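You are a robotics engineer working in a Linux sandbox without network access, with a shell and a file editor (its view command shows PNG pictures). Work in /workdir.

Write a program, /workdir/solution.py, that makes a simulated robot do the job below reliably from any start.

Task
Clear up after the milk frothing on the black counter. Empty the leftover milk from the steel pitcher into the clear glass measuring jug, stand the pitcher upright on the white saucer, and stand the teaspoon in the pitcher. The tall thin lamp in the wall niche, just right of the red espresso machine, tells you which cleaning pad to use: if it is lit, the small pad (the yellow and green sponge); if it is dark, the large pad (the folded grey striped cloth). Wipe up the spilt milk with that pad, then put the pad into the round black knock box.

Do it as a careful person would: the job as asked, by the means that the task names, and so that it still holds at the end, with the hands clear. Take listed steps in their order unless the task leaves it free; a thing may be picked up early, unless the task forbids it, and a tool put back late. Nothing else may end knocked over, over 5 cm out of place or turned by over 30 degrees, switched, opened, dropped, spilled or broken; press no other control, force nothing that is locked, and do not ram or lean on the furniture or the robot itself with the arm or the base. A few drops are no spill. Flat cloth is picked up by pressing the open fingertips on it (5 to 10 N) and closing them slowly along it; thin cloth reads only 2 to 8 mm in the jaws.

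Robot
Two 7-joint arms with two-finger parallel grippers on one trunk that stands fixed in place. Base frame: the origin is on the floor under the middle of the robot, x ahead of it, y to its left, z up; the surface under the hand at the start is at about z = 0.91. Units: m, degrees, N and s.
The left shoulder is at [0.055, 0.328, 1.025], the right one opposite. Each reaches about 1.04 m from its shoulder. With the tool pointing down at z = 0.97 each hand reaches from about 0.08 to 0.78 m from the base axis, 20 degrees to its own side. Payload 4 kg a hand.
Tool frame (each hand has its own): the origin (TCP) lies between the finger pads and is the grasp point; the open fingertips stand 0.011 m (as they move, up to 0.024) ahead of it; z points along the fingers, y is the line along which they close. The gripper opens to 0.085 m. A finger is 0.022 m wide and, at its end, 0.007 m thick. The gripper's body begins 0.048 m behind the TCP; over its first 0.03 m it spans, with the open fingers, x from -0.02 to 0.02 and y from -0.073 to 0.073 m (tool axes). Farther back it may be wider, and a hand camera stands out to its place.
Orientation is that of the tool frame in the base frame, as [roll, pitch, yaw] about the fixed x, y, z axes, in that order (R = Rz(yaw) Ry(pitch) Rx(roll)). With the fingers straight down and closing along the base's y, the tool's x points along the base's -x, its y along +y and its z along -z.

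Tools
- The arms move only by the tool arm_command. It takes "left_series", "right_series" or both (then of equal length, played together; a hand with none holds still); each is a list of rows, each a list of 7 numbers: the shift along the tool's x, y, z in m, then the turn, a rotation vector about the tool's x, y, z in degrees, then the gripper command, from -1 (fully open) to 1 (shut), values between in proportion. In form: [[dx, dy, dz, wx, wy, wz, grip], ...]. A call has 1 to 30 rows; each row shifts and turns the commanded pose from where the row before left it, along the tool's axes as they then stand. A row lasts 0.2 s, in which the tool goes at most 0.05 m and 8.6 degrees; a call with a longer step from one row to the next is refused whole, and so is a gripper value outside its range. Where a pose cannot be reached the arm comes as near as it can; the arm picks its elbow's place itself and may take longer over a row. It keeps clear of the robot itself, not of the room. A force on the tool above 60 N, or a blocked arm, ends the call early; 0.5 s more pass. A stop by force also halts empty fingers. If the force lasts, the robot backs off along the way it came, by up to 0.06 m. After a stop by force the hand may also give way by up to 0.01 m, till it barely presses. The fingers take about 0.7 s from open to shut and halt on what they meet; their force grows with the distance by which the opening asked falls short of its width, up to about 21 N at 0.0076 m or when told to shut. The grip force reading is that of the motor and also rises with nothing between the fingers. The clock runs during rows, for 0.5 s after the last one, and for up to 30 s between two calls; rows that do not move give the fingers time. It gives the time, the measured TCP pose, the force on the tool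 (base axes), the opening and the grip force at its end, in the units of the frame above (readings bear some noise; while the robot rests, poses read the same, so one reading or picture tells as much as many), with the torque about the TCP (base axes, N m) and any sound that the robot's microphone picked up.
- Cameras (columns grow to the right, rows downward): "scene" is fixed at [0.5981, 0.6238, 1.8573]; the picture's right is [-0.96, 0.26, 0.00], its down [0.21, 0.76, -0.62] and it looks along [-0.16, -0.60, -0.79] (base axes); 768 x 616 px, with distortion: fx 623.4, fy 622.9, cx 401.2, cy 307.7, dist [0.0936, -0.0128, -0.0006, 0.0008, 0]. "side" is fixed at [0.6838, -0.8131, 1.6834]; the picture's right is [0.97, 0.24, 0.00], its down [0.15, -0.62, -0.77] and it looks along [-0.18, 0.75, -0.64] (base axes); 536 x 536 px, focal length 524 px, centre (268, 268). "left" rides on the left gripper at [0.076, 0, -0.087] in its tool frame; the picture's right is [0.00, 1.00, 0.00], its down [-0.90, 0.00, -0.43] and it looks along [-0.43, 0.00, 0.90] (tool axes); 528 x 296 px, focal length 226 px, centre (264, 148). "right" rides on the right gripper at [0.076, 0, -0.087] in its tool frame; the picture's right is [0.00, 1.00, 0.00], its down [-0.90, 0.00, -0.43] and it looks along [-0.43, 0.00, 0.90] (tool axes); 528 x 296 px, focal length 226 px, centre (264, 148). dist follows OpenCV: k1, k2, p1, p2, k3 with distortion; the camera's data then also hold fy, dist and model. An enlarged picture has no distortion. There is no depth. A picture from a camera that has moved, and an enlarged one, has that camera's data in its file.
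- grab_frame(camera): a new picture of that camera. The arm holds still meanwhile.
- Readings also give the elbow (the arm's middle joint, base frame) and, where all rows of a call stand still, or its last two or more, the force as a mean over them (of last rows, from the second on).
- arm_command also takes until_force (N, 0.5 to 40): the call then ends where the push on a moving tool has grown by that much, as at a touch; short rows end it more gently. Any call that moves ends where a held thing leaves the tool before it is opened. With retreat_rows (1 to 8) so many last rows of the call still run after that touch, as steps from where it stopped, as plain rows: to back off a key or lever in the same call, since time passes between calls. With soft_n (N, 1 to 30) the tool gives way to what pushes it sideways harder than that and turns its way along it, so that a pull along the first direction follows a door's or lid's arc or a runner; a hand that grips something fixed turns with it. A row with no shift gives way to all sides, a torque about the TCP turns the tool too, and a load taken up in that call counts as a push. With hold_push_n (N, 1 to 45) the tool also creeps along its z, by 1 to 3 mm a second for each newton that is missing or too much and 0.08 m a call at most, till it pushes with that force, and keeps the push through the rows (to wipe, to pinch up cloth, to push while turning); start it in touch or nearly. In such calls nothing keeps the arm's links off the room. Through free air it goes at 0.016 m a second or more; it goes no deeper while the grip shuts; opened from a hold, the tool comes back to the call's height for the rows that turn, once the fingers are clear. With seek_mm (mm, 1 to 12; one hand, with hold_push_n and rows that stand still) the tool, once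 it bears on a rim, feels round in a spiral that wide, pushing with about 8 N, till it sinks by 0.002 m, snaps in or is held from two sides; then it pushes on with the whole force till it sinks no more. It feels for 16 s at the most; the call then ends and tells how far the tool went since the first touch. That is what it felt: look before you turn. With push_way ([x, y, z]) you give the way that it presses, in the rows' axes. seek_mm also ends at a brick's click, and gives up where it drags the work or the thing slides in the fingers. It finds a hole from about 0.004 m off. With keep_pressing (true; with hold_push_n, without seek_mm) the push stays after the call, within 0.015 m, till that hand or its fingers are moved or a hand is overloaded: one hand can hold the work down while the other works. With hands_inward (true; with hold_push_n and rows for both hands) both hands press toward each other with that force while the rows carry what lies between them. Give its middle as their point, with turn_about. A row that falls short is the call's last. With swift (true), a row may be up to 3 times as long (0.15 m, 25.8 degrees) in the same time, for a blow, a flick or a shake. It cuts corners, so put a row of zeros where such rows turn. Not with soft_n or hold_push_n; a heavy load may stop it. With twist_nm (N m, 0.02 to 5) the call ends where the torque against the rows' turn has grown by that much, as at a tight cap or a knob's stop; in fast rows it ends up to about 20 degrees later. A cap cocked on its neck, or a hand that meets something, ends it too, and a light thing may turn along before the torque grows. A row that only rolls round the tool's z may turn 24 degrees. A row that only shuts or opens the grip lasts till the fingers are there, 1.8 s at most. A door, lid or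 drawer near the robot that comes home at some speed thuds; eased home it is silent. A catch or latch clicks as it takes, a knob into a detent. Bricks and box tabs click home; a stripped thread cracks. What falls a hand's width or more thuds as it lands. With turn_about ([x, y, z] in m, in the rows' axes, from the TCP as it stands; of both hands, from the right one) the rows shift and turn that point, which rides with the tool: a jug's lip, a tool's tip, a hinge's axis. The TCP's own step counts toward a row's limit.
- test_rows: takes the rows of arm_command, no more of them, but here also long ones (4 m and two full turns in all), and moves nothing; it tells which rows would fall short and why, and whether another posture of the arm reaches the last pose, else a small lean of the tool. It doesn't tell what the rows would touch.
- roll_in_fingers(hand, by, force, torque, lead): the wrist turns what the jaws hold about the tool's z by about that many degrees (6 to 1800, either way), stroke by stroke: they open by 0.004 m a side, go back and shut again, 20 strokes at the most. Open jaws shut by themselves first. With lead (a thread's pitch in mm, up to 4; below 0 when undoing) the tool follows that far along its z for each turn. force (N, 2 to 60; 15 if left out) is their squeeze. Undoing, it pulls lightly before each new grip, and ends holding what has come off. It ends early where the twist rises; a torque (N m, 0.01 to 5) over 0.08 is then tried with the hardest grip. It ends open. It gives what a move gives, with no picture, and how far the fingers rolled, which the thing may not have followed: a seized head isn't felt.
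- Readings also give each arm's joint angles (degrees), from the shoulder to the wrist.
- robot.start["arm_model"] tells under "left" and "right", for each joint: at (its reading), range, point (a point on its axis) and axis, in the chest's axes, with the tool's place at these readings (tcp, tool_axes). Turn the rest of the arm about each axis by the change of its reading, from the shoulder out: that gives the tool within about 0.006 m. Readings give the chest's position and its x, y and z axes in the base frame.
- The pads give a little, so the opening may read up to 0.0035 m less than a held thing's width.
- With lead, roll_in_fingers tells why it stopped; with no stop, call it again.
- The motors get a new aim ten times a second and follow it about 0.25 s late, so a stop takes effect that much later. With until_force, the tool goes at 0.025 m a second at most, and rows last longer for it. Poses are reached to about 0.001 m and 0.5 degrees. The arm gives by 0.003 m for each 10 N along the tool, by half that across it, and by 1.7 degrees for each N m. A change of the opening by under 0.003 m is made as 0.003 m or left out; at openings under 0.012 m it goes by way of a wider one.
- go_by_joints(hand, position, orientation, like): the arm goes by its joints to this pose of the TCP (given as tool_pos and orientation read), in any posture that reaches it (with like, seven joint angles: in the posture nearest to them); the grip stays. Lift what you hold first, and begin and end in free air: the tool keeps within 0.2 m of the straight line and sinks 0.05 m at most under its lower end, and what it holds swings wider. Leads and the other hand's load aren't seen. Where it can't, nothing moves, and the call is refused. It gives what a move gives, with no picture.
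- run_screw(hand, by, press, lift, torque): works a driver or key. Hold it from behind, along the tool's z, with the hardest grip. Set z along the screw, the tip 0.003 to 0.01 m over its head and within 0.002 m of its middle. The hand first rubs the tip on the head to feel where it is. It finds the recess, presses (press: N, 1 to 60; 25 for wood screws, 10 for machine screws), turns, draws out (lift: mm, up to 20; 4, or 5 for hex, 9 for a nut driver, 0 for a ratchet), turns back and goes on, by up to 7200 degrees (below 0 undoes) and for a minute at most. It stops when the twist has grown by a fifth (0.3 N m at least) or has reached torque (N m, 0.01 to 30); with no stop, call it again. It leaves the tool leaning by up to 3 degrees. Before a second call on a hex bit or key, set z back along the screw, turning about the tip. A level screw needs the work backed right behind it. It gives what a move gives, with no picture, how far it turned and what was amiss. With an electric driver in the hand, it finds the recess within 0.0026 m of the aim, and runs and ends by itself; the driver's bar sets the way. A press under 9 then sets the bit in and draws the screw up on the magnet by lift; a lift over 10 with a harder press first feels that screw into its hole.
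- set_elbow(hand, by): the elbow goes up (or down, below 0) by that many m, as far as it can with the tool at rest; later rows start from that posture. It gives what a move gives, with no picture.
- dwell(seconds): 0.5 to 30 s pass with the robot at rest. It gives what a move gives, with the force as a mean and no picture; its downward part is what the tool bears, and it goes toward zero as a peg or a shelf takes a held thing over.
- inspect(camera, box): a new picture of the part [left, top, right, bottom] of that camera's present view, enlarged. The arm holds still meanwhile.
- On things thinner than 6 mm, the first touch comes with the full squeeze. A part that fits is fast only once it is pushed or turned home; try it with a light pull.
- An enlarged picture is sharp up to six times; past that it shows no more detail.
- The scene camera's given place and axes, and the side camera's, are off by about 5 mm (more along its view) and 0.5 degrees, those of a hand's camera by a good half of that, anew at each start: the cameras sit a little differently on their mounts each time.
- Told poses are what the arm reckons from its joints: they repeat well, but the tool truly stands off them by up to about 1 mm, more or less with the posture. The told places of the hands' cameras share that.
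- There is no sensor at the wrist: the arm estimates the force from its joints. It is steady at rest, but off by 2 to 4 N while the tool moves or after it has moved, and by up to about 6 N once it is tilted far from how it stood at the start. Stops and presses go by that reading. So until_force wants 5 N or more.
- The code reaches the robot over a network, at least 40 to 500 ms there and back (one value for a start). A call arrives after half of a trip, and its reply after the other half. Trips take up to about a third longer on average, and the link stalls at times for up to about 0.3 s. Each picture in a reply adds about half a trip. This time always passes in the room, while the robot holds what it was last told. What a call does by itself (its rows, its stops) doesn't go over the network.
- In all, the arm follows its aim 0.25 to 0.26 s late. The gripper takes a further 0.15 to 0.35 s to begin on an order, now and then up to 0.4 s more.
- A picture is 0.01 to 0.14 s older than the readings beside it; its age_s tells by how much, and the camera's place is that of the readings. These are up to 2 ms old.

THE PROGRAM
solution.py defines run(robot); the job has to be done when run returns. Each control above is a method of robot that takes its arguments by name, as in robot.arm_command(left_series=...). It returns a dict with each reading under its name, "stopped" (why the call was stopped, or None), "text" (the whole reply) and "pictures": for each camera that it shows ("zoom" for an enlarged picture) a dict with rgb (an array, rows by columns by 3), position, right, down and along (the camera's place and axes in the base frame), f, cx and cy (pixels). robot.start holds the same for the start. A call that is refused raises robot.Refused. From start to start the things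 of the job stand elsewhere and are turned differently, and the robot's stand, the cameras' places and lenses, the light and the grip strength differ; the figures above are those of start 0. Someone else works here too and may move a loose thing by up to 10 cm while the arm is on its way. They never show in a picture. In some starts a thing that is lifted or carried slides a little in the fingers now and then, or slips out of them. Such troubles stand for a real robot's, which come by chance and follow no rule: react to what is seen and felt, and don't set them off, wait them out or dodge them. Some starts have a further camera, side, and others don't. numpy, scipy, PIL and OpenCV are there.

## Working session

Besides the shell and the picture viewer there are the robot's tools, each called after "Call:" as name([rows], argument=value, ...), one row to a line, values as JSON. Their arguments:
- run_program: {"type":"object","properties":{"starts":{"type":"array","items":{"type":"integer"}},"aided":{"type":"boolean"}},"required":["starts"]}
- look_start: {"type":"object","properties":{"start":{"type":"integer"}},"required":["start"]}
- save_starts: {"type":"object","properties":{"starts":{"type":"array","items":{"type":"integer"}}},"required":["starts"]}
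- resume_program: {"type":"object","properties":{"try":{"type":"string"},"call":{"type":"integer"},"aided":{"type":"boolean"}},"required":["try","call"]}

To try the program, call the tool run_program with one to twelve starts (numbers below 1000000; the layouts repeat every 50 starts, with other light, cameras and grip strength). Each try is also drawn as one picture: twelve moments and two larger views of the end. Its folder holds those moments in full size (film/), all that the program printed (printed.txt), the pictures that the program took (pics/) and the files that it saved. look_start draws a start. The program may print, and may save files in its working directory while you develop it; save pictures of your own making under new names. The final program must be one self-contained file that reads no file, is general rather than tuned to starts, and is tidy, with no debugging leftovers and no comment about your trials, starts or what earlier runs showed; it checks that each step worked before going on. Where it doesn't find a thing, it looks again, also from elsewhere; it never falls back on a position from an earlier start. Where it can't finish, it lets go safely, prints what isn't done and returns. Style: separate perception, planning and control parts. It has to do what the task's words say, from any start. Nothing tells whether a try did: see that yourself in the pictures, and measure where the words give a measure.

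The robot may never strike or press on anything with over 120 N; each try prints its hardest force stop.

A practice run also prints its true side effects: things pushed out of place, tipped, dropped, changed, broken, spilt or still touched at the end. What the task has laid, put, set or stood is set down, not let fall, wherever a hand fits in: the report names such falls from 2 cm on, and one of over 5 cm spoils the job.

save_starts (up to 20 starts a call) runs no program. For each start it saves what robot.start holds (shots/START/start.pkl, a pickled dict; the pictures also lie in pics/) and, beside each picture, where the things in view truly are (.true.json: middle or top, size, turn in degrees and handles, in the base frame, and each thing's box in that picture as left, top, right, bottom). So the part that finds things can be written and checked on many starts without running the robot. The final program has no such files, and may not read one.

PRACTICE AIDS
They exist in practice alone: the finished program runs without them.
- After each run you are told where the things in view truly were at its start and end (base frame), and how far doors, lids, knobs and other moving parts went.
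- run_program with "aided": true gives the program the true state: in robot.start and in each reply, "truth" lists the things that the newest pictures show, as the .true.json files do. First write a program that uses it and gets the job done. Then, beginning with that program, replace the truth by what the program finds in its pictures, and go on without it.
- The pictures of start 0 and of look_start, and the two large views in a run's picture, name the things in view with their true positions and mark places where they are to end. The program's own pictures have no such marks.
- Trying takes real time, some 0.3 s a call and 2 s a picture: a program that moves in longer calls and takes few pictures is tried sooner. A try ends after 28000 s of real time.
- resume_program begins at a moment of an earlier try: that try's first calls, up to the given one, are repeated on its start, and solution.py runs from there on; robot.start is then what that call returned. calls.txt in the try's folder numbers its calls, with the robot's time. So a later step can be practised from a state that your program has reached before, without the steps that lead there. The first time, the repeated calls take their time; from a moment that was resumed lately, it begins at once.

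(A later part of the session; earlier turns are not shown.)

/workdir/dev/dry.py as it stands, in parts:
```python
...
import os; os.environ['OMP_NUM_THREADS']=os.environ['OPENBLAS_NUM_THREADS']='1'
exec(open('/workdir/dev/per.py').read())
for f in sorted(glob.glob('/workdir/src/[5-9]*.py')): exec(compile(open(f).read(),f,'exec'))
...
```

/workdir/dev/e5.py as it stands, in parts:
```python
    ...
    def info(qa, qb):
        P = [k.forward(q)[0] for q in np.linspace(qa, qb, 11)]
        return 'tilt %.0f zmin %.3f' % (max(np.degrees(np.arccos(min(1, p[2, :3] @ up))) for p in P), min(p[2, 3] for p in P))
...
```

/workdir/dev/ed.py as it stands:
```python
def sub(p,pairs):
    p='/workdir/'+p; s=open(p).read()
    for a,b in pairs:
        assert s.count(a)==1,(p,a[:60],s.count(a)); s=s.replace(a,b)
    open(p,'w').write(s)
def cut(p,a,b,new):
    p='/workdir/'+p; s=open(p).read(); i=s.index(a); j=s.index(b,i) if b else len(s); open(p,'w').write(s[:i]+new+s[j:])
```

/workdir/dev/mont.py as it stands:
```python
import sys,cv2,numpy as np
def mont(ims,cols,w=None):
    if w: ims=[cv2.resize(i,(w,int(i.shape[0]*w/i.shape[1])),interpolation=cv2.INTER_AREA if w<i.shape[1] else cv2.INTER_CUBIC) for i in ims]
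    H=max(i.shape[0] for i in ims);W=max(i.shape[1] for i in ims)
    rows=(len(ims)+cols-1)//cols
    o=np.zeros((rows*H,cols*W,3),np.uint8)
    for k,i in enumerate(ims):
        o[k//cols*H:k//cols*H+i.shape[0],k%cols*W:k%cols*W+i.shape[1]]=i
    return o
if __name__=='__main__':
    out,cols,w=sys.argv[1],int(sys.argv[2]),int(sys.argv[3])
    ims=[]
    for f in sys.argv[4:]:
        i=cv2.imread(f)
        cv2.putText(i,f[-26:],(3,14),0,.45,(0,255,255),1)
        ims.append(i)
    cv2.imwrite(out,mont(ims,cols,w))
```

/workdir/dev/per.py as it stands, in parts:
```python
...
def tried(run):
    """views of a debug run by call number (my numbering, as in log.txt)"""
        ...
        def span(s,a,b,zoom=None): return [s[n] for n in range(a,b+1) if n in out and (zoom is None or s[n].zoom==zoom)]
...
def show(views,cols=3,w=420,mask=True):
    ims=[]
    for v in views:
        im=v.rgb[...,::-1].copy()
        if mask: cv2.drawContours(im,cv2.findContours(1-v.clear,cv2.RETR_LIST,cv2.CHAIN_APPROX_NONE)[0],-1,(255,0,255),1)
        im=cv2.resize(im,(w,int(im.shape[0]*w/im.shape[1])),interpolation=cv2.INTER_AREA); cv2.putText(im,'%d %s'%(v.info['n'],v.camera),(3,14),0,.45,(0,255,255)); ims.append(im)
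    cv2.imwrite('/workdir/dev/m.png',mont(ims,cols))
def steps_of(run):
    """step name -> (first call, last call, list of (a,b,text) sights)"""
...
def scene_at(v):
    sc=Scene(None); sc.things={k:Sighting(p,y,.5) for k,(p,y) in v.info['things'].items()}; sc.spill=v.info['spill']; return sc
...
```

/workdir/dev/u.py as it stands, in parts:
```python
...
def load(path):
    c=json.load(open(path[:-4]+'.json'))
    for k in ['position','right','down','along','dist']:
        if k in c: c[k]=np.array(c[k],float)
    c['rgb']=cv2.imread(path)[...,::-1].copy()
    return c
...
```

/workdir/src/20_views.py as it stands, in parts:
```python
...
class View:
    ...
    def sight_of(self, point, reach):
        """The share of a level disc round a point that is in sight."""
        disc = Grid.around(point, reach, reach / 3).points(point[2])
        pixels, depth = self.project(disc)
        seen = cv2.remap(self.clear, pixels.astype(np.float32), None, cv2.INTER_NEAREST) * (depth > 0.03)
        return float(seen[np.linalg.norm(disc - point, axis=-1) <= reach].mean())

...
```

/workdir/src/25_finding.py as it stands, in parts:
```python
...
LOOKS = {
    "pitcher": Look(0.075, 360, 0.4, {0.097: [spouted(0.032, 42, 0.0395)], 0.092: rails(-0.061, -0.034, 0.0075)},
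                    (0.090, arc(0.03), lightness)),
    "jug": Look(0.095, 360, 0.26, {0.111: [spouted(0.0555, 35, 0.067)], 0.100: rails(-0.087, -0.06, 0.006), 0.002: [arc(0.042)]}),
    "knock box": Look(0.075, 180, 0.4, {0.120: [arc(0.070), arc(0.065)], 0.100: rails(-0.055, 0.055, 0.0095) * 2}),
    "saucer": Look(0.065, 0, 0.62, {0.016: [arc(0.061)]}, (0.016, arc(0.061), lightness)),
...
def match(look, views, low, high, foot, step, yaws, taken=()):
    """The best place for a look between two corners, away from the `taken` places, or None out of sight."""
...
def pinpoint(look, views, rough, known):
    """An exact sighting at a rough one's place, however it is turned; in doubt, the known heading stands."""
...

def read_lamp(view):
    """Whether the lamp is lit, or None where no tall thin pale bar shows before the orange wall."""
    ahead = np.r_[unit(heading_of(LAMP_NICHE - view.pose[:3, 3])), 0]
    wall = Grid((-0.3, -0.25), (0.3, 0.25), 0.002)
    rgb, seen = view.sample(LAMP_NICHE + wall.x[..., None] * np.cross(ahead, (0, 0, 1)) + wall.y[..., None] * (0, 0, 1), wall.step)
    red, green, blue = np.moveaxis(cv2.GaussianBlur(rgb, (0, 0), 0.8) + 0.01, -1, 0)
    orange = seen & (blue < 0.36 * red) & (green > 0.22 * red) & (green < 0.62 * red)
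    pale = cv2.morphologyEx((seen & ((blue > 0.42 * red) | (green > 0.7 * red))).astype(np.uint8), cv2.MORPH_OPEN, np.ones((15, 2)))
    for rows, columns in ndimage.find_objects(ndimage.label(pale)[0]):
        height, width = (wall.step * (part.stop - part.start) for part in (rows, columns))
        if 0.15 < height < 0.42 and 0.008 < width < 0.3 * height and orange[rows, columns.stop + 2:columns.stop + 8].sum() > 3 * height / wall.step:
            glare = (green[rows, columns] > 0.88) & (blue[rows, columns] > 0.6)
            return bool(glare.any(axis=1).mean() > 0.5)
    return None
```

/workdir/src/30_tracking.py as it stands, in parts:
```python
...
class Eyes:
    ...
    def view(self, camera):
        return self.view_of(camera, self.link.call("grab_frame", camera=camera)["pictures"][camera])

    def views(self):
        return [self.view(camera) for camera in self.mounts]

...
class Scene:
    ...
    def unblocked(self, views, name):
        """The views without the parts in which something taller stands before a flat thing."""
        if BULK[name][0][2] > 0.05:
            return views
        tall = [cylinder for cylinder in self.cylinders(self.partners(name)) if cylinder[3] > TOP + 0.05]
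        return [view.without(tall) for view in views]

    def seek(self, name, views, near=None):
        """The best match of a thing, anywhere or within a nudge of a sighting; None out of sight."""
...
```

Call:
run_program(starts=[4,5,7,8,10,14,17,19,22,23,24,31], aided=true)

```text
start 4: the program ran to its end; ended at 251 s after 197 calls; force stops 0; side effects: none; picture: runs/026_start4/film.png
truly, at the start (base frame, m): milk pitcher middle [0.61, -0.021, 0.958], turned -82.0 degrees; measuring jug middle [0.796, -0.004, 0.966], turned 7.0 degrees; saucer middle [0.79, -0.36, 0.919], turned 102.0 degrees; teaspoon middle [0.399, -0.235, 0.917], turned -177.0 degrees; sponge middle [0.59, 0.218, 0.926]; knock box middle [0.757, 0.281, 0.97], turned -77.0 degrees
truly, at the end (base frame, m): milk pitcher middle [0.8, -0.347, 0.972], turned -131.0 degrees; measuring jug middle [0.796, -0.004, 0.966], turned 7.0 degrees; saucer middle [0.789, -0.36, 0.919], turned 104.0 degrees; teaspoon middle [0.801, -0.367, 0.993], turned 139.0 degrees; sponge middle [0.763, 0.255, 0.963]; knock box middle [0.757, 0.281, 0.97], turned -77.0 degrees; bar cloth middle [0.479, 0.431, 0.913], its own corners [[0.427, 0.475, 0.911], [0.425, 0.469, 0.913], [0.426, 0.468, 0.914], [0.429, 0.472, 0.917]], 28% lying open; right steam arm middle [0.764, 0.583, 1.205], turned to 0.0 degrees (shut 0.0, open 100.0)
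truly, parts that move: right steam arm turns from 0 (shut) to 100 (open) degrees: 0 at the start, 0 to 0 on the way, 0 at the end; right steam knob turns from 0 (shut) to 120 (open) degrees: -0 at the start, -0 to -0 on the way, -0 at the end
All done.

start 5: the program ran to its end; ended at 311 s after 200 calls; force stops 0; side effects: none; picture: runs/026_start5/film.png
truly, at the start (base frame, m): milk pitcher middle [0.449, -0.311, 0.958], turned 16.0 degrees; measuring jug middle [0.619, -0.066, 0.966], turned -81.0 degrees; saucer middle [0.738, -0.263, 0.919], turned 79.0 degrees; teaspoon middle [0.456, -0.135, 0.917], turned 63.0 degrees; sponge middle [0.387, 0.111, 0.926]; knock box middle [0.8, 0.24, 0.97], turned 70.0 degrees
truly, at the end (base frame, m): milk pitcher middle [0.724, -0.265, 0.972], turned 5.0 degrees; measuring jug middle [0.619, -0.066, 0.966], turned -81.0 degrees; saucer middle [0.738, -0.263, 0.919], turned 79.0 degrees; teaspoon middle [0.755, -0.27, 0.994], turned 160.0 degrees; sponge middle [0.813, 0.262, 0.963]; knock box middle [0.8, 0.24, 0.97], turned 70.0 degrees; bar cloth middle [0.479, 0.481, 0.913], its own corners [[0.427, 0.525, 0.911], [0.425, 0.519, 0.913], [0.426, 0.518, 0.914], [0.429, 0.522, 0.917]], 28% lying open; wall television button middle [0.807, -0.499, 1.431], slid to -0.0 (shut 0.0, open 0.002)
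truly, parts that move: wall television button slides from 0 (shut) to 2 (open) mm: -0 at the start, -0 to -0 on the way, -0 at the end; right steam arm turns from 0 (shut) to 100 (open) degrees: 0 at the start, 0 to 0 on the way, 0 at the end
All done.

start 7: the program ran to its end; ended at 306 s after 208 calls; force stops 0; side effects: none; picture: runs/026_start7/film.png
truly, at the start (base frame, m): milk pitcher middle [0.474, -0.431, 0.958], turned 105.0 degrees; measuring jug middle [0.792, -0.213, 0.966], turned 100.0 degrees; saucer middle [0.792, -0.448, 0.919], turned 10.0 degrees; teaspoon middle [0.4, -0.175, 0.917], turned -164.0 degrees; sponge middle [0.41, 0.154, 0.926]; knock box middle [0.713, 0.505, 0.97], turned -59.0 degrees; bar cloth middle [0.479, 0.431, 0.913], its own corners [[0.427, 0.475, 0.911], [0.425, 0.469, 0.913], [0.426, 0.468, 0.914], [0.429, 0.472, 0.917]], 28% lying open
truly, at the end (base frame, m): milk pitcher middle [0.779, -0.454, 0.972], turned 13.0 degrees; measuring jug middle [0.792, -0.213, 0.966], turned 100.0 degrees; saucer middle [0.792, -0.448, 0.919], turned 10.0 degrees; teaspoon middle [0.805, -0.46, 0.993], turned 116.0 degrees; sponge middle [0.702, 0.525, 0.963]; knock box middle [0.713, 0.505, 0.97], turned -59.0 degrees; right steam knob middle [0.711, 0.638, 1.346], turned to -0.0 degrees (shut 0.0, open 120.0); bar cloth middle [0.479, 0.431, 0.913], its own corners [[0.427, 0.475, 0.911], [0.425, 0.469, 0.913], [0.426, 0.468, 0.914], [0.429, 0.472, 0.917]], 28% lying open; right steam arm middle [0.764, 0.583, 1.205], turned to 0.0 degrees (shut 0.0, open 100.0)
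truly, parts that move: right steam arm turns from 0 (shut) to 100 (open) degrees: 0 at the start, 0 to 0 on the way, 0 at the end; right steam knob turns from 0 (shut) to 120 (open) degrees: -0 at the start, -0 to -0 on the way, -0 at the end; wall television button slides from 0 (shut) to 2 (open) mm: -0 at the start, -0 to -0 on the way, -0 at the end; right flush button slides from 0 (shut) to 2 (open) mm: -0 at the start, -0 to -0 on the way, -0 at the end; right double shot button slides from 0 (shut) to 2 (open) mm: -0 at the start, -0 to -0 on the way, -0 at the end
All done.

start 8: the program ran to its end; ended at 296 s after 219 calls; force stops 0; side effects: none; picture: runs/026_start8/film.png
truly, at the start (base frame, m): milk pitcher middle [0.387, -0.474, 0.958], turned -111.0 degrees; measuring jug middle [0.666, -0.225, 0.966], turned -167.0 degrees; saucer middle [0.662, -0.428, 0.919], turned 148.0 degrees; teaspoon middle [0.477, -0.128, 0.917], turned -129.0 degrees; sponge middle [0.562, 0.049, 0.926]; knock box middle [0.649, 0.375, 0.97], turned -170.0 degrees; bar cloth middle [0.379, 0.381, 0.913], its own corners [[0.327, 0.425, 0.911], [0.325, 0.419, 0.913], [0.326, 0.418, 0.914], [0.329, 0.422, 0.917]], 28% lying open; right steam arm middle [0.664, 0.533, 1.205], turned to 0.0 degrees (shut 0.0, open 100.0); right steam knob middle [0.611, 0.588, 1.346], turned to -0.0 degrees (shut 0.0, open 120.0)
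truly, at the end (base frame, m): milk pitcher middle [0.65, -0.421, 0.972], turned -41.0 degrees; measuring jug middle [0.666, -0.225, 0.966], turned -167.0 degrees; saucer middle [0.663, -0.429, 0.919], turned 149.0 degrees; teaspoon middle [0.676, -0.439, 0.993], turned 138.0 degrees; sponge middle [0.671, 0.379, 0.964]; knock box middle [0.649, 0.375, 0.97], turned -170.0 degrees; right steam knob middle [0.611, 0.588, 1.346], turned to -0.0 degrees (shut 0.0, open 120.0); right steam arm middle [0.664, 0.533, 1.205], turned to 0.0 degrees (shut 0.0, open 100.0); wall television button middle [0.707, -0.599, 1.431], slid to -0.0 (shut 0.0, open 0.002); bar cloth middle [0.379, 0.381, 0.913], its own corners [[0.327, 0.425, 0.911], [0.325, 0.419, 0.913], [0.326, 0.418, 0.914], [0.329, 0.422, 0.917]], 28% lying open; right flush button middle [0.605, 0.758, 1.355], slid to -0.0 (shut 0.0, open 0.002)
truly, parts that move: right steam arm turns from 0 (shut) to 100 (open) degrees: 0 at the start, 0 to 0 on the way, 0 at the end; right steam knob turns from 0 (shut) to 120 (open) degrees: -0 at the start, -0 to -0 on the way, -0 at the end; right flush button slides from 0 (shut) to 2 (open) mm: -0 at the start, -0 to -0 on the way, -0 at the end; wall television button slides from 0 (shut) to 2 (open) mm: -0 at the start, -0 to -0 on the way, -0 at the end
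All done.

start 10: the program ran to its end; ended at 361 s after 246 calls; force stops 0; side effects: bar cloth was pushed out of place; sponge was laid on the spill, not wiped over it; picture: runs/026_start10/film.png
truly, at the start (base frame, m): milk pitcher middle [0.559, -0.491, 0.958], turned -176.0 degrees; measuring jug middle [0.632, -0.064, 0.966], turned -2.0 degrees; saucer middle [0.743, -0.456, 0.919], turned 48.0 degrees; teaspoon middle [0.625, -0.186, 0.917], turned -156.0 degrees; sponge middle [0.333, 0.183, 0.926]; knock box middle [0.615, 0.199, 0.97], turned 172.0 degrees; bar cloth middle [0.429, 0.381, 0.913], its own corners [[0.377, 0.425, 0.911], [0.375, 0.419, 0.913], [0.376, 0.418, 0.914], [0.379, 0.422, 0.917]], 28% lying open; right steam arm middle [0.714, 0.533, 1.205], turned to 0.0 degrees (shut 0.0, open 100.0); right steam knob middle [0.661, 0.588, 1.346], turned to -0.0 degrees (shut 0.0, open 120.0)
truly, at the end (base frame, m): milk pitcher middle [0.754, -0.446, 0.972], turned -145.0 degrees; measuring jug middle [0.632, -0.064, 0.966], turned -3.0 degrees; saucer middle [0.743, -0.456, 0.919], turned 49.0 degrees; teaspoon middle [0.743, -0.473, 0.994], turned 94.0 degrees; sponge middle [0.333, 0.183, 0.926]; knock box middle [0.614, 0.199, 0.97], turned 172.0 degrees; right steam knob middle [0.661, 0.588, 1.346], turned to -0.0 degrees (shut 0.0, open 120.0); right steam arm middle [0.714, 0.533, 1.205], turned to 0.0 degrees (shut 0.0, open 100.0); wall television button middle [0.757, -0.599, 1.431], slid to -0.0 (shut 0.0, open 0.002)
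truly, parts that move: right steam arm turns from 0 (shut) to 100 (open) degrees: 0 at the start, 0 to 0 on the way, 0 at the end; right steam knob turns from 0 (shut) to 120 (open) degrees: -0 at the start, -0 to -0 on the way, -0 at the end; wall television button slides from 0 (shut) to 2 (open) mm: -0 at the start, -0 to -0 on the way, -0 at the end
stand_spoon: the spoon is not in the fingers
All done.

start 14: the program ran to its end; ended at 392 s after 255 calls; force stops 0; side effects: none; picture: runs/026_start14/film.png
truly, at the start (base frame, m): milk pitcher middle [0.646, -0.127, 0.958], turned -1.0 degrees; measuring jug middle [0.778, 0.031, 0.966], turned -28.0 degrees; saucer middle [0.592, -0.417, 0.919], turned 72.0 degrees; teaspoon middle [0.619, -0.219, 0.917], turned -169.0 degrees; sponge middle [0.386, 0.105, 0.926]; knock box middle [0.784, 0.442, 0.97], turned -40.0 degrees
truly, at the end (base frame, m): milk pitcher middle [0.605, -0.416, 0.972], turned -164.0 degrees; measuring jug middle [0.778, 0.031, 0.966], turned -28.0 degrees; saucer middle [0.592, -0.417, 0.919], turned 72.0 degrees; teaspoon middle [0.602, -0.41, 0.993], turned -137.0 degrees; sponge middle [0.809, 0.425, 0.963]; knock box middle [0.784, 0.442, 0.97], turned -40.0 degrees; right steam knob middle [0.711, 0.638, 1.346], turned to -0.0 degrees (shut 0.0, open 120.0); bar cloth middle [0.479, 0.431, 0.913], its own corners [[0.427, 0.475, 0.911], [0.425, 0.469, 0.913], [0.426, 0.468, 0.914], [0.429, 0.472, 0.917]], 28% lying open; right steam arm middle [0.764, 0.583, 1.205], turned to 0.0 degrees (shut 0.0, open 100.0)
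truly, parts that move: right steam arm turns from 0 (shut) to 100 (open) degrees: 0 at the start, 0 to 0 on the way, 0 at the end; right steam knob turns from 0 (shut) to 120 (open) degrees: -0 at the start, -0 to -0 on the way, -0 at the end; wall television button slides from 0 (shut) to 2 (open) mm: -0 at the start, -0 to -0 on the way, -0 at the end
All done.

start 17: the program ran to its end; ended at 325 s after 219 calls; force stops 0; side effects: none; picture: runs/026_start17/film.png
truly, at the start (base frame, m): milk pitcher middle [0.466, -0.488, 0.958], turned 58.0 degrees; measuring jug middle [0.554, 0.009, 0.966], turned -166.0 degrees; saucer middle [0.634, -0.336, 0.919], turned 12.0 degrees; teaspoon middle [0.447, -0.151, 0.917], turned -119.0 degrees; sponge middle [0.279, 0.185, 0.926]; knock box middle [0.654, 0.304, 0.97], turned 65.0 degrees; bar cloth middle [0.379, 0.431, 0.913], its own corners [[0.327, 0.475, 0.911], [0.325, 0.469, 0.913], [0.326, 0.468, 0.914], [0.329, 0.472, 0.917]], 28% lying open; right steam arm middle [0.664, 0.583, 1.205], turned to 0.0 degrees (shut 0.0, open 100.0); right steam knob middle [0.611, 0.638, 1.346], turned to -0.0 degrees (shut 0.0, open 120.0)
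truly, at the end (base frame, m): milk pitcher middle [0.619, -0.329, 0.972], turned 1.0 degrees; measuring jug middle [0.554, 0.009, 0.966], turned -166.0 degrees; saucer middle [0.634, -0.336, 0.919], turned 12.0 degrees; teaspoon middle [0.644, -0.318, 0.994], turned -124.0 degrees; sponge middle [0.664, 0.328, 0.963]; knock box middle [0.654, 0.304, 0.97], turned 65.0 degrees; right steam knob middle [0.611, 0.638, 1.346], turned to -0.0 degrees (shut 0.0, open 120.0); right steam arm middle [0.664, 0.583, 1.205], turned to 0.0 degrees (shut 0.0, open 100.0); bar cloth middle [0.379, 0.431, 0.913], its own corners [[0.327, 0.475, 0.911], [0.325, 0.469, 0.913], [0.326, 0.468, 0.914], [0.329, 0.472, 0.917]], 28% lying open
truly, parts that move: right steam arm turns from 0 (shut) to 100 (open) degrees: 0 at the start, 0 to 0 on the way, 0 at the end; right steam knob turns from 0 (shut) to 120 (open) degrees: -0 at the start, -0 to -0 on the way, -0 at the end
All done.

start 19: the program ran to its end; ended at 333 s after 211 calls; force stops 0; side effects: none; picture: runs/026_start19/film.png
truly, at the start (base frame, m): milk pitcher middle [0.422, -0.454, 0.958], turned 9.0 degrees; measuring jug middle [0.669, -0.168, 0.966], turned 55.0 degrees; saucer middle [0.795, -0.349, 0.919], turned 87.0 degrees; teaspoon middle [0.388, -0.188, 0.917], turned -125.0 degrees; sponge middle [0.359, -0.022, 0.926]; knock box middle [0.683, 0.132, 0.97], turned 176.0 degrees; bar cloth middle [0.429, 0.431, 0.913], its own corners [[0.377, 0.475, 0.911], [0.375, 0.469, 0.913], [0.376, 0.468, 0.914], [0.379, 0.472, 0.917]], 28% lying open; right steam arm middle [0.714, 0.583, 1.205], turned to 0.0 degrees (shut 0.0, open 100.0)
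truly, at the end (base frame, m): milk pitcher middle [0.79, -0.364, 0.972], turned 59.0 degrees; measuring jug middle [0.669, -0.168, 0.966], turned 55.0 degrees; saucer middle [0.795, -0.349, 0.919], turned 87.0 degrees; teaspoon middle [0.815, -0.347, 0.995], turned -159.0 degrees; sponge middle [0.709, 0.132, 0.963]; knock box middle [0.683, 0.132, 0.97], turned 176.0 degrees; right steam knob middle [0.661, 0.638, 1.346], turned to -0.0 degrees (shut 0.0, open 120.0); right steam arm middle [0.714, 0.583, 1.205], turned to 0.0 degrees (shut 0.0, open 100.0); bar cloth middle [0.429, 0.431, 0.913], its own corners [[0.377, 0.475, 0.911], [0.375, 0.469, 0.913], [0.376, 0.468, 0.914], [0.379, 0.472, 0.917]], 28% lying open
truly, parts that move: right steam arm turns from 0 (shut) to 100 (open) degrees: 0 at the start, 0 to 0 on the way, 0 at the end; right steam knob turns from 0 (shut) to 120 (open) degrees: -0 at the start, -0 to -0 on the way, -0 at the end
All done.

start 22: the program ran to its end; ended at 267 s after 210 calls; force stops 0; side effects: none; picture: runs/026_start22/film.png
truly, at the start (base frame, m): milk pitcher middle [0.472, -0.502, 0.958], turned -63.0 degrees; measuring jug middle [0.692, -0.146, 0.966], turned 142.0 degrees; saucer middle [0.435, -0.241, 0.919], turned -78.0 degrees; teaspoon middle [0.382, -0.363, 0.917], turned 167.0 degrees; sponge middle [0.627, 0.245, 0.926]; knock box middle [0.743, 0.416, 0.97], turned -89.0 degrees; bar cloth middle [0.429, 0.381, 0.913], its own corners [[0.377, 0.425, 0.911], [0.375, 0.419, 0.913], [0.376, 0.418, 0.914], [0.379, 0.422, 0.917]], 28% lying open; right steam arm middle [0.714, 0.533, 1.205], turned to 0.0 degrees (shut 0.0, open 100.0); right steam knob middle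 [0.661, 0.588, 1.346], turned to -0.0 degrees (shut 0.0, open 120.0)
truly, at the end (base frame, m): milk pitcher middle [0.418, -0.236, 0.972], turned -1.0 degrees; measuring jug middle [0.692, -0.146, 0.966], turned 142.0 degrees; saucer middle [0.435, -0.241, 0.919], turned -79.0 degrees; teaspoon middle [0.444, -0.248, 0.993], turned 137.0 degrees; sponge middle [0.748, 0.381, 0.963]; knock box middle [0.741, 0.415, 0.97], turned -90.0 degrees; right steam knob middle [0.661, 0.588, 1.346], turned to -0.0 degrees (shut 0.0, open 120.0); right steam arm middle [0.714, 0.533, 1.205], turned to 0.0 degrees (shut 0.0, open 100.0); bar cloth middle [0.429, 0.381, 0.913], its own corners [[0.377, 0.425, 0.911], [0.375, 0.419, 0.913], [0.376, 0.418, 0.914], [0.379, 0.422, 0.917]], 28% lying open; wall television button middle [0.757, -0.599, 1.431], slid to -0.0 (shut 0.0, open 0.002)
truly, parts that move: right steam arm turns from 0 (shut) to 100 (open) degrees: 0 at the start, 0 to 0 on the way, 0 at the end; right steam knob turns from 0 (shut) to 120 (open) degrees: -0 at the start, -0 to -0 on the way, -0 at the end; wall television button slides from 0 (shut) to 2 (open) mm: -0 at the start, -0 to -0 on the way, -0 at the end; right flush button slides from 0 (shut) to 2 (open) mm: -0 at the start, -0 to -0 on the way, -0 at the end; right double shot button slides from 0 (shut) to 2 (open) mm: -0 at the start, -0 to -0 on the way, -0 at the end; right single shot button slides from 0 (shut) to 2 (open) mm: -0 at the start, -0 to -0 on the way, -0 at the end
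All done.

start 23: the program ran to its end; ended at 332 s after 206 calls; force stops 0; side effects: none; picture: runs/026_start23/film.png
truly, at the start (base frame, m): milk pitcher middle [0.727, -0.235, 0.958], turned 149.0 degrees; measuring jug middle [0.721, 0.103, 0.966], turned 76.0 degrees; saucer middle [0.533, -0.453, 0.919], turned 169.0 degrees; teaspoon middle [0.363, -0.154, 0.917], turned 124.0 degrees; sponge middle [0.319, 0.32, 0.926]; knock box middle [0.485, 0.282, 0.97], turned 87.0 degrees
truly, at the end (base frame, m): milk pitcher middle [0.541, -0.462, 0.972], turned 119.0 degrees; measuring jug middle [0.721, 0.103, 0.966], turned 76.0 degrees; saucer middle [0.532, -0.453, 0.919], turned 167.0 degrees; teaspoon middle [0.529, -0.465, 0.994], turned 77.0 degrees; sponge middle [0.483, 0.262, 0.964]; knock box middle [0.485, 0.282, 0.97], turned 87.0 degrees; right steam knob middle [0.661, 0.638, 1.346], turned to -0.0 degrees (shut 0.0, open 120.0); right steam arm middle [0.714, 0.583, 1.205], turned to 0.0 degrees (shut 0.0, open 100.0); wall television button middle [0.757, -0.549, 1.431], slid to -0.0 (shut 0.0, open 0.002); bar cloth middle [0.429, 0.431, 0.913], its own corners [[0.377, 0.475, 0.911], [0.375, 0.469, 0.913], [0.376, 0.468, 0.914], [0.379, 0.472, 0.917]], 28% lying open
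truly, parts that move: right steam arm turns from 0 (shut) to 100 (open) degrees: 0 at the start, 0 to 0 on the way, 0 at the end; right steam knob turns from 0 (shut) to 120 (open) degrees: -0 at the start, -0 to -0 on the way, -0 at the end; wall television button slides from 0 (shut) to 2 (open) mm: -0 at the start, -0 to -0 on the way, -0 at the end
All done.

start 24: the program ran to its end; ended at 360 s after 222 calls; force stops 0; side effects: none; picture: runs/026_start24/film.png
truly, at the start (base frame, m): milk pitcher middle [0.328, -0.295, 0.958], turned 94.0 degrees; measuring jug middle [0.661, -0.087, 0.966], turned -79.0 degrees; saucer middle [0.749, -0.262, 0.919], turned 15.0 degrees; teaspoon middle [0.365, -0.128, 0.917], turned 118.0 degrees; sponge middle [0.661, 0.081, 0.926]; knock box middle [0.678, 0.28, 0.97], turned -159.0 degrees; bar cloth middle [0.429, 0.431, 0.913], its own corners [[0.377, 0.475, 0.911], [0.375, 0.469, 0.913], [0.376, 0.468, 0.914], [0.379, 0.472, 0.917]], 28% lying open; right steam arm middle [0.714, 0.583, 1.205], turned to 0.0 degrees (shut 0.0, open 100.0)
truly, at the end (base frame, m): milk pitcher middle [0.75, -0.276, 0.972], turned 74.0 degrees; measuring jug middle [0.661, -0.087, 0.966], turned -79.0 degrees; saucer middle [0.749, -0.262, 0.919], turned 16.0 degrees; teaspoon middle [0.768, -0.265, 0.994], turned 161.0 degrees; sponge middle [0.696, 0.29, 0.964]; knock box middle [0.678, 0.28, 0.97], turned -159.0 degrees; right steam knob middle [0.661, 0.638, 1.346], turned to -0.0 degrees (shut 0.0, open 120.0); right steam arm middle [0.714, 0.583, 1.205], turned to 0.0 degrees (shut 0.0, open 100.0); wall television button middle [0.757, -0.549, 1.431], slid to -0.0 (shut 0.0,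 open 0.002); bar cloth middle [0.429, 0.431, 0.913], its own corners [[0.377, 0.475, 0.911], [0.375, 0.469, 0.913], [0.376, 0.468, 0.914], [0.379, 0.472, 0.917]], 28% lying open
truly, parts that move: right steam arm turns from 0 (shut) to 100 (open) degrees: 0 at the start, 0 to 0 on the way, 0 at the end; right steam knob turns from 0 (shut) to 120 (open) degrees: -0 at the start, -0 to -0 on the way, -0 at the end; wall television button slides from 0 (shut) to 2 (open) mm: -0 at the start, -0 to -0 on the way, -0 at the end
All done.

start 31: the program ran to its end; ended at 348 s after 216 calls; force stops 0; side effects: bar cloth was pushed out of place; sponge was laid on the spill, not wiped over it; picture: runs/026_start31/film.png
truly, at the start (base frame, m): milk pitcher middle [0.475, -0.349, 0.958], turned -94.0 degrees; measuring jug middle [0.493, -0.15, 0.966], turned -42.0 degrees; saucer middle [0.627, -0.456, 0.919], turned -115.0 degrees; teaspoon middle [0.352, -0.111, 0.917], turned -87.0 degrees; sponge middle [0.565, 0.065, 0.926]; knock box middle [0.573, 0.446, 0.97], turned -48.0 degrees; bar cloth middle [0.379, 0.381, 0.913], its own corners [[0.327, 0.425, 0.911], [0.325, 0.419, 0.913], [0.326, 0.418, 0.914], [0.329, 0.422, 0.917]], 28% lying open; right steam arm middle [0.664, 0.533, 1.205], turned to 0.0 degrees (shut 0.0, open 100.0); right steam knob middle [0.611, 0.588, 1.346], turned to -0.0 degrees (shut 0.0, open 120.0); tamper middle [0.854, 0.283, 0.958], turned -90.0 degrees
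truly, at the end (base frame, m): milk pitcher middle [0.636, -0.465, 0.972], turned 109.0 degrees; measuring jug middle [0.493, -0.15, 0.966], turned -42.0 degrees; saucer middle [0.627, -0.456, 0.919], turned -115.0 degrees; teaspoon middle [0.642, -0.451, 0.992], turned -179.0 degrees; sponge middle [0.565, 0.065, 0.926]; knock box middle [0.569, 0.449, 0.97], turned -49.0 degrees; right steam knob middle [0.611, 0.588, 1.346], turned to -0.0 degrees (shut 0.0, open 120.0); right steam arm middle [0.664, 0.533, 1.205], turned to 0.0 degrees (shut 0.0, open 100.0); wall television button middle [0.707, -0.599, 1.431], slid to -0.0 (shut 0.0, open 0.002); bar cloth middle [0.563, 0.468, 0.934], its own corners [[0.516, 0.475, 0.918], [0.518, 0.466, 0.918], [0.513, 0.465, 0.928], [0.517, 0.472, 0.936]], 14% lying open; right flush button middle [0.605, 0.758, 1.355], slid to -0.0 (shut 0.0, open 0.002)
truly, parts that move: right steam arm turns from 0 (shut) to 100 (open) degrees: 0 at the start, 0 to 0 on the way, 0 at the end; right steam knob turns from 0 (shut) to 120 (open) degrees: -0 at the start, -0 to -0 on the way, -0 at the end; right flush button slides from 0 (shut) to 2 (open) mm: -0 at the start, -0 to -0 on the way, -0 at the end; wall television button slides from 0 (shut) to 2 (open) mm: -0 at the start, -0 to -0 on the way, -0 at the end; right double shot button slides from 0 (shut) to 2 (open) mm: -0 at the start, -0 to -0 on the way, -0 at the end
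All done.
```

```bash
cd /workdir && cat > /tmp/a.py <<'E'
exec(open('/workdir/dev/per.py').read())
ims=[]
for s in (10,31,8,22,4,5):
    V=tried(f'026_start{s}'); z=V.span(1,8,True); print(s,[(v.info['n'],read_lamp(v)) for v in z])
    ims.append(cv2.resize(z[0].rgb[::-1,::-1,::-1].copy(),(500,280)))
cv2.imwrite('/workdir/dev/m.png',mont(ims,3))
E
python3 /tmp/a.py; grep -c . runs/026_start10/log.txt; python3 - <<'E'
import pickle
d=pickle.load(open('/workdir/runs/026_start10/views.pkl','rb')); print(list(d[-1]['truth']))
E
```

```text
10 [(3, False)]
31 [(5, False)]
8 [(3, True)]
22 [(3, True)]
4 [(3, True)]
5 [(3, True)]
155
['milk pitcher', 'measuring jug', 'saucer', 'teaspoon', 'sponge', 'knock box', 'right steam arm', 'bar cloth', 'right steam knob', 'wall television button', 'tamper', 'tasting glass']
```

View /workdir/dev/m.png

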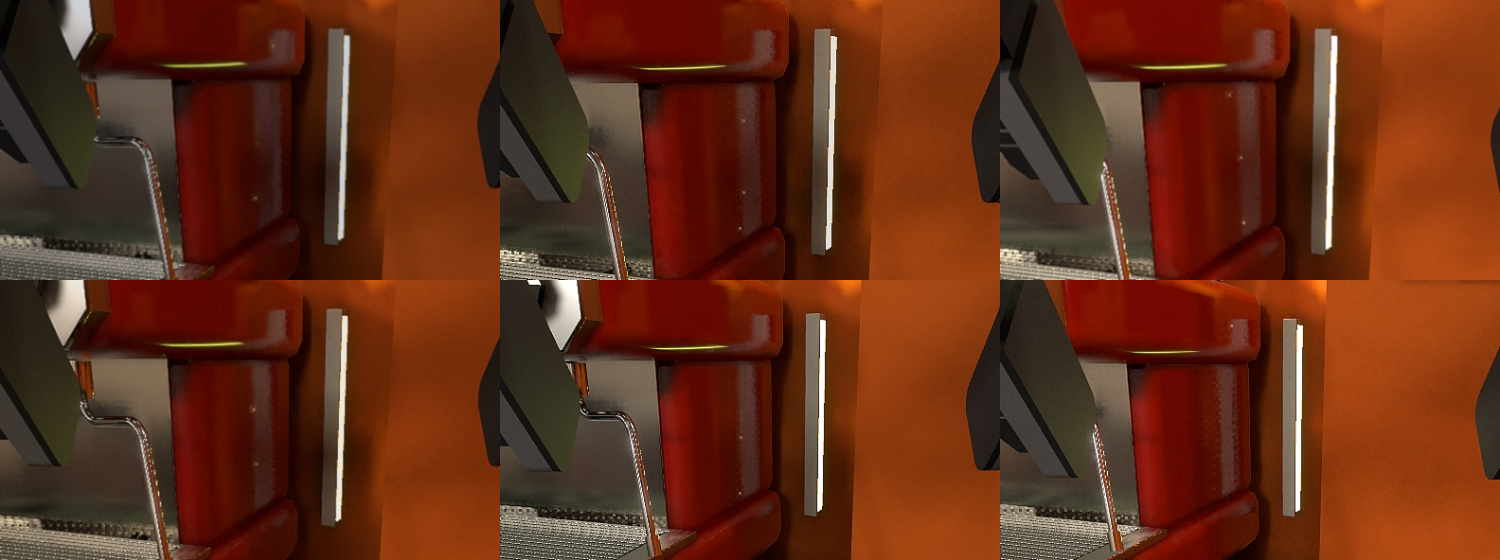

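```bash
cd /workdir && cat > /tmp/a.py <<'E'
exec(open('/workdir/dev/per.py').read())
src=open('/workdir/src/25_finding.py').read(); src=src[src.index('def read_lamp'):]
src=src[:src.index("            glare =")]+'''            top=np.median(rgb[rows,columns][...,1].max(1)); body=np.median(green[rows,columns][pale[rows,columns]>0]); 
            return 'w %.3f strip %.2f body %.2f q25 %.2f niche %.2f wall %.2f max %.2f'%(width,top,body,np.percentile(green[rows,columns][pale[rows,columns]>0],25),np.median(red[rows,columns.stop+2:columns.stop+8]),np.percentile(red[orange],90),np.percentile(view.rgb[...,1],99.9)/255)
'''
exec(src)
for r in sorted(glob.glob('runs/02[46]_start*')):
    V=tried(r[5:]); z=V.span(1,8,True); print(r[5:],read_lamp(z[0]))
E
python3 /tmp/a.py | cut -c1-110
```

```text
024_start0 w 0.034 strip 0.97 body 0.45 q25 0.41 niche 0.43 wall 0.67 max 0.97
024_start1 w 0.036 strip 1.00 body 0.46 q25 0.37 niche 0.42 wall 0.70 max 1.00
024_start12 w 0.036 strip 1.00 body 0.51 q25 0.45 niche 0.45 wall 0.73 max 1.00
024_start2 w 0.038 strip 1.00 body 0.53 q25 0.43 niche 0.44 wall 0.73 max 1.00
024_start21 w 0.036 strip 0.97 body 0.43 q25 0.34 niche 0.38 wall 0.65 max 1.00
024_start3 w 0.034 strip 1.00 body 0.49 q25 0.33 niche 0.42 wall 0.73 max 1.00
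024_start4 w 0.032 strip 1.00 body 0.44 q25 0.35 niche 0.39 wall 0.64 max 1.00
024_start5 w 0.032 strip 1.00 body 0.48 q25 0.45 niche 0.44 wall 0.70 max 1.00
024_start6 w 0.036 strip 1.00 body 0.48 q25 0.31 niche 0.40 wall 0.68 max 1.00
024_start7 w 0.036 strip 1.00 body 0.45 q25 0.36 niche 0.39 wall 0.62 max 1.00
024_start8 w 0.038 strip 0.99 body 0.46 q25 0.31 niche 0.38 wall 0.68 max 1.00
024_start9 w 0.038 strip 1.00 body 0.46 q25 0.31 niche 0.39 wall 0.68 max 1.00
026_start10 w 0.038 strip 0.82 body 0.36 q25 0.23 niche 0.29 wall 0.52 max 0.82
026_start14 w 0.034 strip 0.97 body 0.42 q25 0.33 niche 0.38 wall 0.62 max 1.00
026_start17 w 0.038 strip 0.94 body 0.44 q25 0.32 niche 0.36 wall 0.65 max 0.95
026_start19 w 0.036 strip 0.89 body 0.39 q25 0.31 niche 0.35 wall 0.60 max 0.90
026_start22 w 0.036 strip 0.91 body 0.40 q25 0.26 niche 0.33 wall 0.58 max 0.91
026_start23 w 0.038 strip 0.94 body 0.45 q25 0.34 niche 0.39 wall 0.64 max 0.95
026_start24 w 0.038 strip 1.00 body 0.53 q25 0.35 niche 0.44 wall 0.74 max 1.00
026_start31 w 0.036 strip 0.88 body 0.41 q25 0.26 niche 0.34 wall 0.61 max 0.94
026_start4 w 0.032 strip 1.00 body 0.44 q25 0.35 niche 0.40 wall 0.64 max 1.00
026_start5 w 0.032 strip 1.00 body 0.48 q25 0.45 niche 0.43 wall 0.70 max 1.00
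026_start7 w 0.036 strip 1.00 body 0.45 q25 0.35 niche 0.39 wall 0.62 max 1.00
026_start8 w 0.038 strip 0.99 body 0.46 q25 0.31 niche 0.38 wall 0.69 max 1.00
```

```bash
cd /workdir && python3 - <<'E'
exec(open('/workdir/dev/ed.py').read())
sub('src/25_finding.py',[('''            glare = (green[rows, columns] > 0.88) & (blue[rows, columns] > 0.6)
''','''            glare = green[rows, columns] > min(1.1 * np.percentile(red[orange], 90), 0.9)
'''),('''    """Whether the lamp is lit, or None where no tall thin pale bar shows before the orange wall."""''',
'''    """Whether the lamp is lit, that is, outshines the orange wall; None where no tall thin pale bar shows before it."""''')])
E
cat > dev/sum.py <<'E'
"""summary of the logs of a try: python3 dev/sum.py 026"""
import sys,glob,re,collections
S=collections.defaultdict(list)
for f in sorted(glob.glob(f'/workdir/runs/{sys.argv[1]}_start*/log.txt')):
    s=f.split('start')[1].split('/')[0]; o=[]; step=''
    for l in open(f):
        if l.startswith('STEP'): step=l.split()[1]
        if l.startswith('TROUBLE') and 'no arm has a way to the pitcher' not in l: o.append(l[8:70].strip())
        if 'heard' in l: o.append(step+' '+l.split()[0]+l[l.index('heard')+5:].strip()[:25])
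        if 'NONE' in l and not (step=='stand_spoon' and 'spoon NONE' in l): o.append(l.strip())
        m=re.match(r'  SIGHT (\S+) (.*?) [-\d.]+ [-\d.]+ [-\d]+ s([\d.]+)(?: err (\S+) (\S+) (\S+))?',l)
        if m:
            S[m[2]].append((float(m[3]),s,m[1]))
            if m[4] and (abs(float(m[4]))>4 or abs(float(m[5]))>4 or abs(float(m[6]))>6): o.append(l.strip()[6:])
        m=re.match(r'  SHARE (\S+) (\S+) (\S+)',l)
        if m: S[m[2]].append((float(m[3]),s,m[1]))
        if 'WIPED' in l and 'False' in l: o.append(l.strip())
    if o: print(s,o)
for k,v in S.items(): print(k,len(v),sorted(v)[:3])
E
python3 dev/sum.py 026; cat > /tmp/a.py <<'E'
exec(open('/workdir/dev/per.py').read())
vs=[]
for s in (10,31):
    V=tried(f'026_start{s}'); S=steps_of(f'026_start{s}'); b=S['wipe_up'][1]
    vs+=V.span(b-4,b,True)[:2]
    for a,b,_ in S['bin_pad'][2]: vs+=V.span(a,b,True)[:2]
show(vs,8,200,False)
E
python3 /tmp/a.py;  awk '/STEP wipe_up/,0' runs/026_start31/log.txt | grep -E "^#" | cut -c1-130 | grep -v go_
```

```text
10 ['go_by_joints was refused: it found no way there; nothing moved', 'SIGHT #74-78 saucer NONE', 'no arm has a way to the spoon', 'the spoon is not in the fingers', 'SIGHT #146-151 pitcher NONE', 'WIPED #202 False', 'SIGHT #223-228 knock box NONE']
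14 ['SIGHT #56-60 saucer NONE', 'SIGHT #63-67 saucer NONE', 'SIGHT #72-76 saucer NONE', 'SIGHT #79-84 saucer NONE', 'SIGHT #86-90 saucer NONE', 'SIGHT #103-107 saucer NONE', 'no arm has a way to the spoon', 'SIGHT #172-177 pitcher NONE', 'SIGHT #234-237 knock box NONE']
17 ['SIGHT #79-84 saucer NONE', 'SIGHT #128-134 pitcher NONE', 'SIGHT #198-201 knock box NONE']
19 ['SIGHT #120-125 pitcher NONE', 'SIGHT #188-192 knock box NONE']
22 ['SIGHT #76-81 saucer NONE', 'SIGHT #124-129 pitcher NONE']
23 ['SIGHT #66-70 saucer NONE', 'SIGHT #118-122 pitcher NONE', 'SIGHT #184-188 knock box NONE']
24 ['SIGHT #126-130 pitcher NONE', 'go_by_joints was refused: it found no way there; nothing moved', 'go_by_joints was refused: it found no way there; nothing moved', 'go_by_joints was refused: it found no way there; nothing moved']
31 ['#76-81 saucer 0.623 -0.451 0 s0.82 err -4 5 -0', 'SIGHT #84-87 saucer NONE', 'SIGHT #131-135 pitcher NONE', 'SIGHT #193-198 knock box NONE']
4 ['SIGHT #109-114 pitcher NONE', 'SIGHT #174-179 knock box NONE']
5 ['SIGHT #113-118 pitcher NONE', 'SIGHT #179-182 knock box NONE']
7 ['go_by_joints was refused: it found no way there; nothing moved', 'go_by_joints was refused: it found no way there; nothing moved', 'SIGHT #69-74 saucer NONE', 'SIGHT #120-125 pitcher NONE']
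8 ['SIGHT #84-88 saucer NONE', 'SIGHT #132-137 pitcher NONE']
jug 26 [(0.28, '22', '#47-53'), (0.31, '10', '#15-21'), (0.34, '22', '#39-45')]
pitcher 52 [(0.34, '10', '#138-143'), (0.34, '22', '#134-139'), (0.37, '23', '#110-115')]
lightness 14 [(0.19, '10', '#246'), (0.28, '31', '#216'), (0.54, '4', '#49')]
saucer 28 [(0.44, '4', '#59-63'), (0.45, '24', '#77-81'), (0.45, '5', '#64-68')]
spoon 14 [(0.53, '10', '#122-128'), (0.56, '14', '#128-134'), (0.57, '14', '#149-155')]
cloth 2 [(0.59, '31', '#158-163'), (0.71, '10', '#174-180')]
knock box 28 [(0.36, '8', '#195-200'), (0.4, '24', '#199-204'), (0.41, '7', '#184-189')]
sponge 10 [(0.59, '8', '#160-165'), (0.61, '17', '#158-164'), (0.7, '19', '#149-155')]
yellowness 10 [(0.14, '23', '#206'), (0.14, '8', '#219'), (0.16, '19', '#211')]
#164 278/831 arm l 3  [0.3812, 0.3794, 1.03] F [-0.1, 0.5, 1.0] o 0.0852 0.1   
#165 280/834 arm l 7  [0.3798, 0.3797, 0.9418] F [-0.2, 1.0, 1.8] o 0.0852 0.1   
#166 282/843 arm l 10 {'until_force': 6.0} [0.3809, 0.3803, 0.9255] F [0.1, -0.9, 2.2] o 0.0852 0.2  stopped in row 7 (left hand):
#167 292/932 arm l 17 {'hold_push_n': 7} [0.3821, 0.3802, 0.9386] F [-1.1, -0.1, 7.3] o 0.0072 12.0   
#168 294/953 arm l 8  [0.3795, 0.38, 1.0365] F [-1.0, -0.7, -1.9] o 0.006 6.9   
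#174 302/1022 arm l 6  [0.3995, 0.0209, 0.951] F [-0.6, -0.8, 0.5] o 0.006 6.0   
#175 303/1040 arm l 9 {'until_force': 6.0} [0.3996, 0.0208, 0.945] F [0.7, -0.6, 2.2] o 0.006 6.4  stopped in row 5 (left hand): t
#176 309/1111 arm l 27 {'hold_push_n': 6} [0.4002, 0.0234, 0.9386] F [0.4, 4.5, 6.7] o 0.0065 7.5   
#177 312/1134 arm l 10  [0.3988, 0.0184, 1.0763] F [-0.7, 0.9, -2.0] o 0.006 6.9   
#191 323/1237 arm l 3  [0.5412, 0.4684, 1.1368] F [0.7, 0.5, 1.4] o 0.006 6.5   
#192 329/1281 arm l 26 {'until_force': 6.0} [0.5399, 0.4679, 1.0411] F [0.3, 1.1, 0.7] o 0.006 6.3   
#199 335/1328 arm l 5  [0.54, 0.4677, 1.0413] F [0.1, -1.3, 0.3] o 0.0295 0.1   
#200 337/1331 arm l 8  [0.54, 0.4676, 1.1512] F [-0.4, 0.8, -1.9] o 0.0295 0.0   
#201 339/1335 arm l 3  [0.5401, 0.4676, 1.151] F [-0.3, 0.8, -2.0] o 0.0852 0.2   
```

View /workdir/dev/m.png

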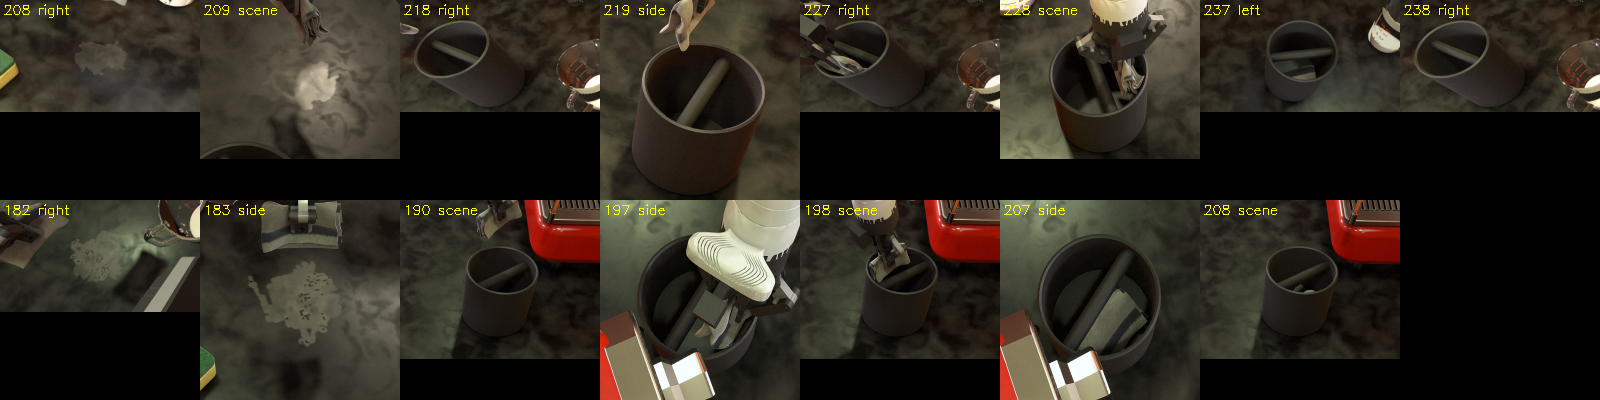

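```bash
cd /workdir && awk '/STEP stand_pitcher/,/STEP stand_spoon/' runs/026_start14/log.txt | grep -vE "^#|HOLD" | cut -c1-130; cat > /tmp/a.py <<'E'
exec(open('/workdir/dev/per.py').read())
V=tried('026_start14'); vs=V.span(56,60)+V.span(63,67)+V.span(72,76)+V.span(93,99,True)
for a,b in ((56,60),(63,67),(72,76)):
    w=V.span(a,b,False); sc=scene_at(w[0]); k=sc.things['saucer']; f=sc.seek('saucer',w,k); z=V.span(a,b,True)
    print(k.place,f,[ (v.camera,round(v.sight_of(k.place,.065),2)) for v in sc.unblocked(w,'saucer')],pinpoint(LOOKS['saucer'],sc.unblocked(z,'saucer'),f,k))
show([v for v in vs if v.zoom or v.camera!='right'][:12],6,260)
E
python3 /tmp/a.py
```

```text
STEP stand_pitcher #53
  PLAN right cost 0.60/0.00 hd -74 dsc 10 cam 1.0 [ 0.657 -0.402  0.999] [  23   45    0   79 -102  -90   50]
  SIGHT #56-60 saucer NONE
  PLAN left cost 1.53/0.94 hd -60 dsc 25 cam 0.9 [ 0.399 -0.088  1.087] [ 41   6   0 129  43 -26 -31]
  SIGHT #63-67 saucer NONE
  PLAN left cost 0.47/0.00 hd -15 dsc 45 cam 0.7 [0.4  0.37 1.33] [-37 -18   0  85 -34  83  47]
  PLAN left cost 2.08/1.48 hd -60 dsc 25 cam 0.9 [ 0.399 -0.088  1.087] [ 41   6   0 129  43 -26 -31]
  SIGHT #72-76 saucer NONE
  PLAN left cost 0.47/0.00 hd -15 dsc 45 cam 0.7 [0.4  0.37 1.33] [-37 -18   0  85 -34  83  47]
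  SIGHT #79-84 saucer NONE
  PLAN left cost 0.82/0.33 hd 20 dsc 55 cam 0.6 [0.404 0.197 1.131] [ 47  -6   0 107  35  68 -77]
  SIGHT #86-90 saucer NONE
  PLAN left cost 0.45/0.00 hd -15 dsc 45 cam 0.7 [0.4  0.37 1.33] [ 41 -28  30  86  10  74   8]
  PLAN left cost 1.81/1.17 hd -40 dsc 25 cam 0.9 [ 0.363 -0.143  1.024] [ 73  19   0 129 -50 -41  26]
  SIGHT #94-98 saucer 0.590 -0.419 0 s0.95 err -2 -2 -0
  PLAN left cost 0.52/0.00 hd -15 dsc 45 cam 0.7 [0.4  0.37 1.33] [-37 -18   0  85 -34  83  47]
  SIGHT #103-107 saucer NONE
  PLAN right cost 0.71/0.00 hd 15 dsc 45 cam 0.7 [ 0.4  -0.37  1.33] [-37 -18   0  85 -34  83  47]
  SIGHT #113-119 saucer 0.590 -0.418 0 s0.67 err -2 -1 -0
  SIGHT #120-126 pitcher 0.588 -0.422 -163 s0.46 err -1 -1 1
STEP stand_spoon #126
[ 0.5898 -0.4179  0.91  ] Sighting(place=array([ 0.5897, -0.4186,  0.91  ]), yaw=0.0, score=0.21552158892154694) [('left', 0.11), ('right', 0.0), ('scene', 0.0), ('side', 0.37)] Sighting(place=array([ 0.5898, -0.4172,  0.91  ]), yaw=0.0, score=0.2934059202671051)
[ 0.5898 -0.4179  0.91  ] Sighting(place=array([ 0.5897, -0.4186,  0.91  ]), yaw=0.0, score=0.21050819754600525) [('left', 0.0), ('right', 0.0), ('scene', 0.0), ('side', 0.37)] Sighting(place=array([ 0.5898, -0.4172,  0.91  ]), yaw=0.0, score=0.29151156544685364)
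[ 0.5898 -0.4179  0.91  ] Sighting(place=array([ 0.5896, -0.4186,  0.91  ]), yaw=0.0, score=0.21150612831115723) [('left', 0.0), ('right', 0.0), ('scene', 0.0), ('side', 0.37)] Sighting(place=array([ 0.5898, -0.4172,  0.91  ]), yaw=0.0, score=0.2915778160095215)
```

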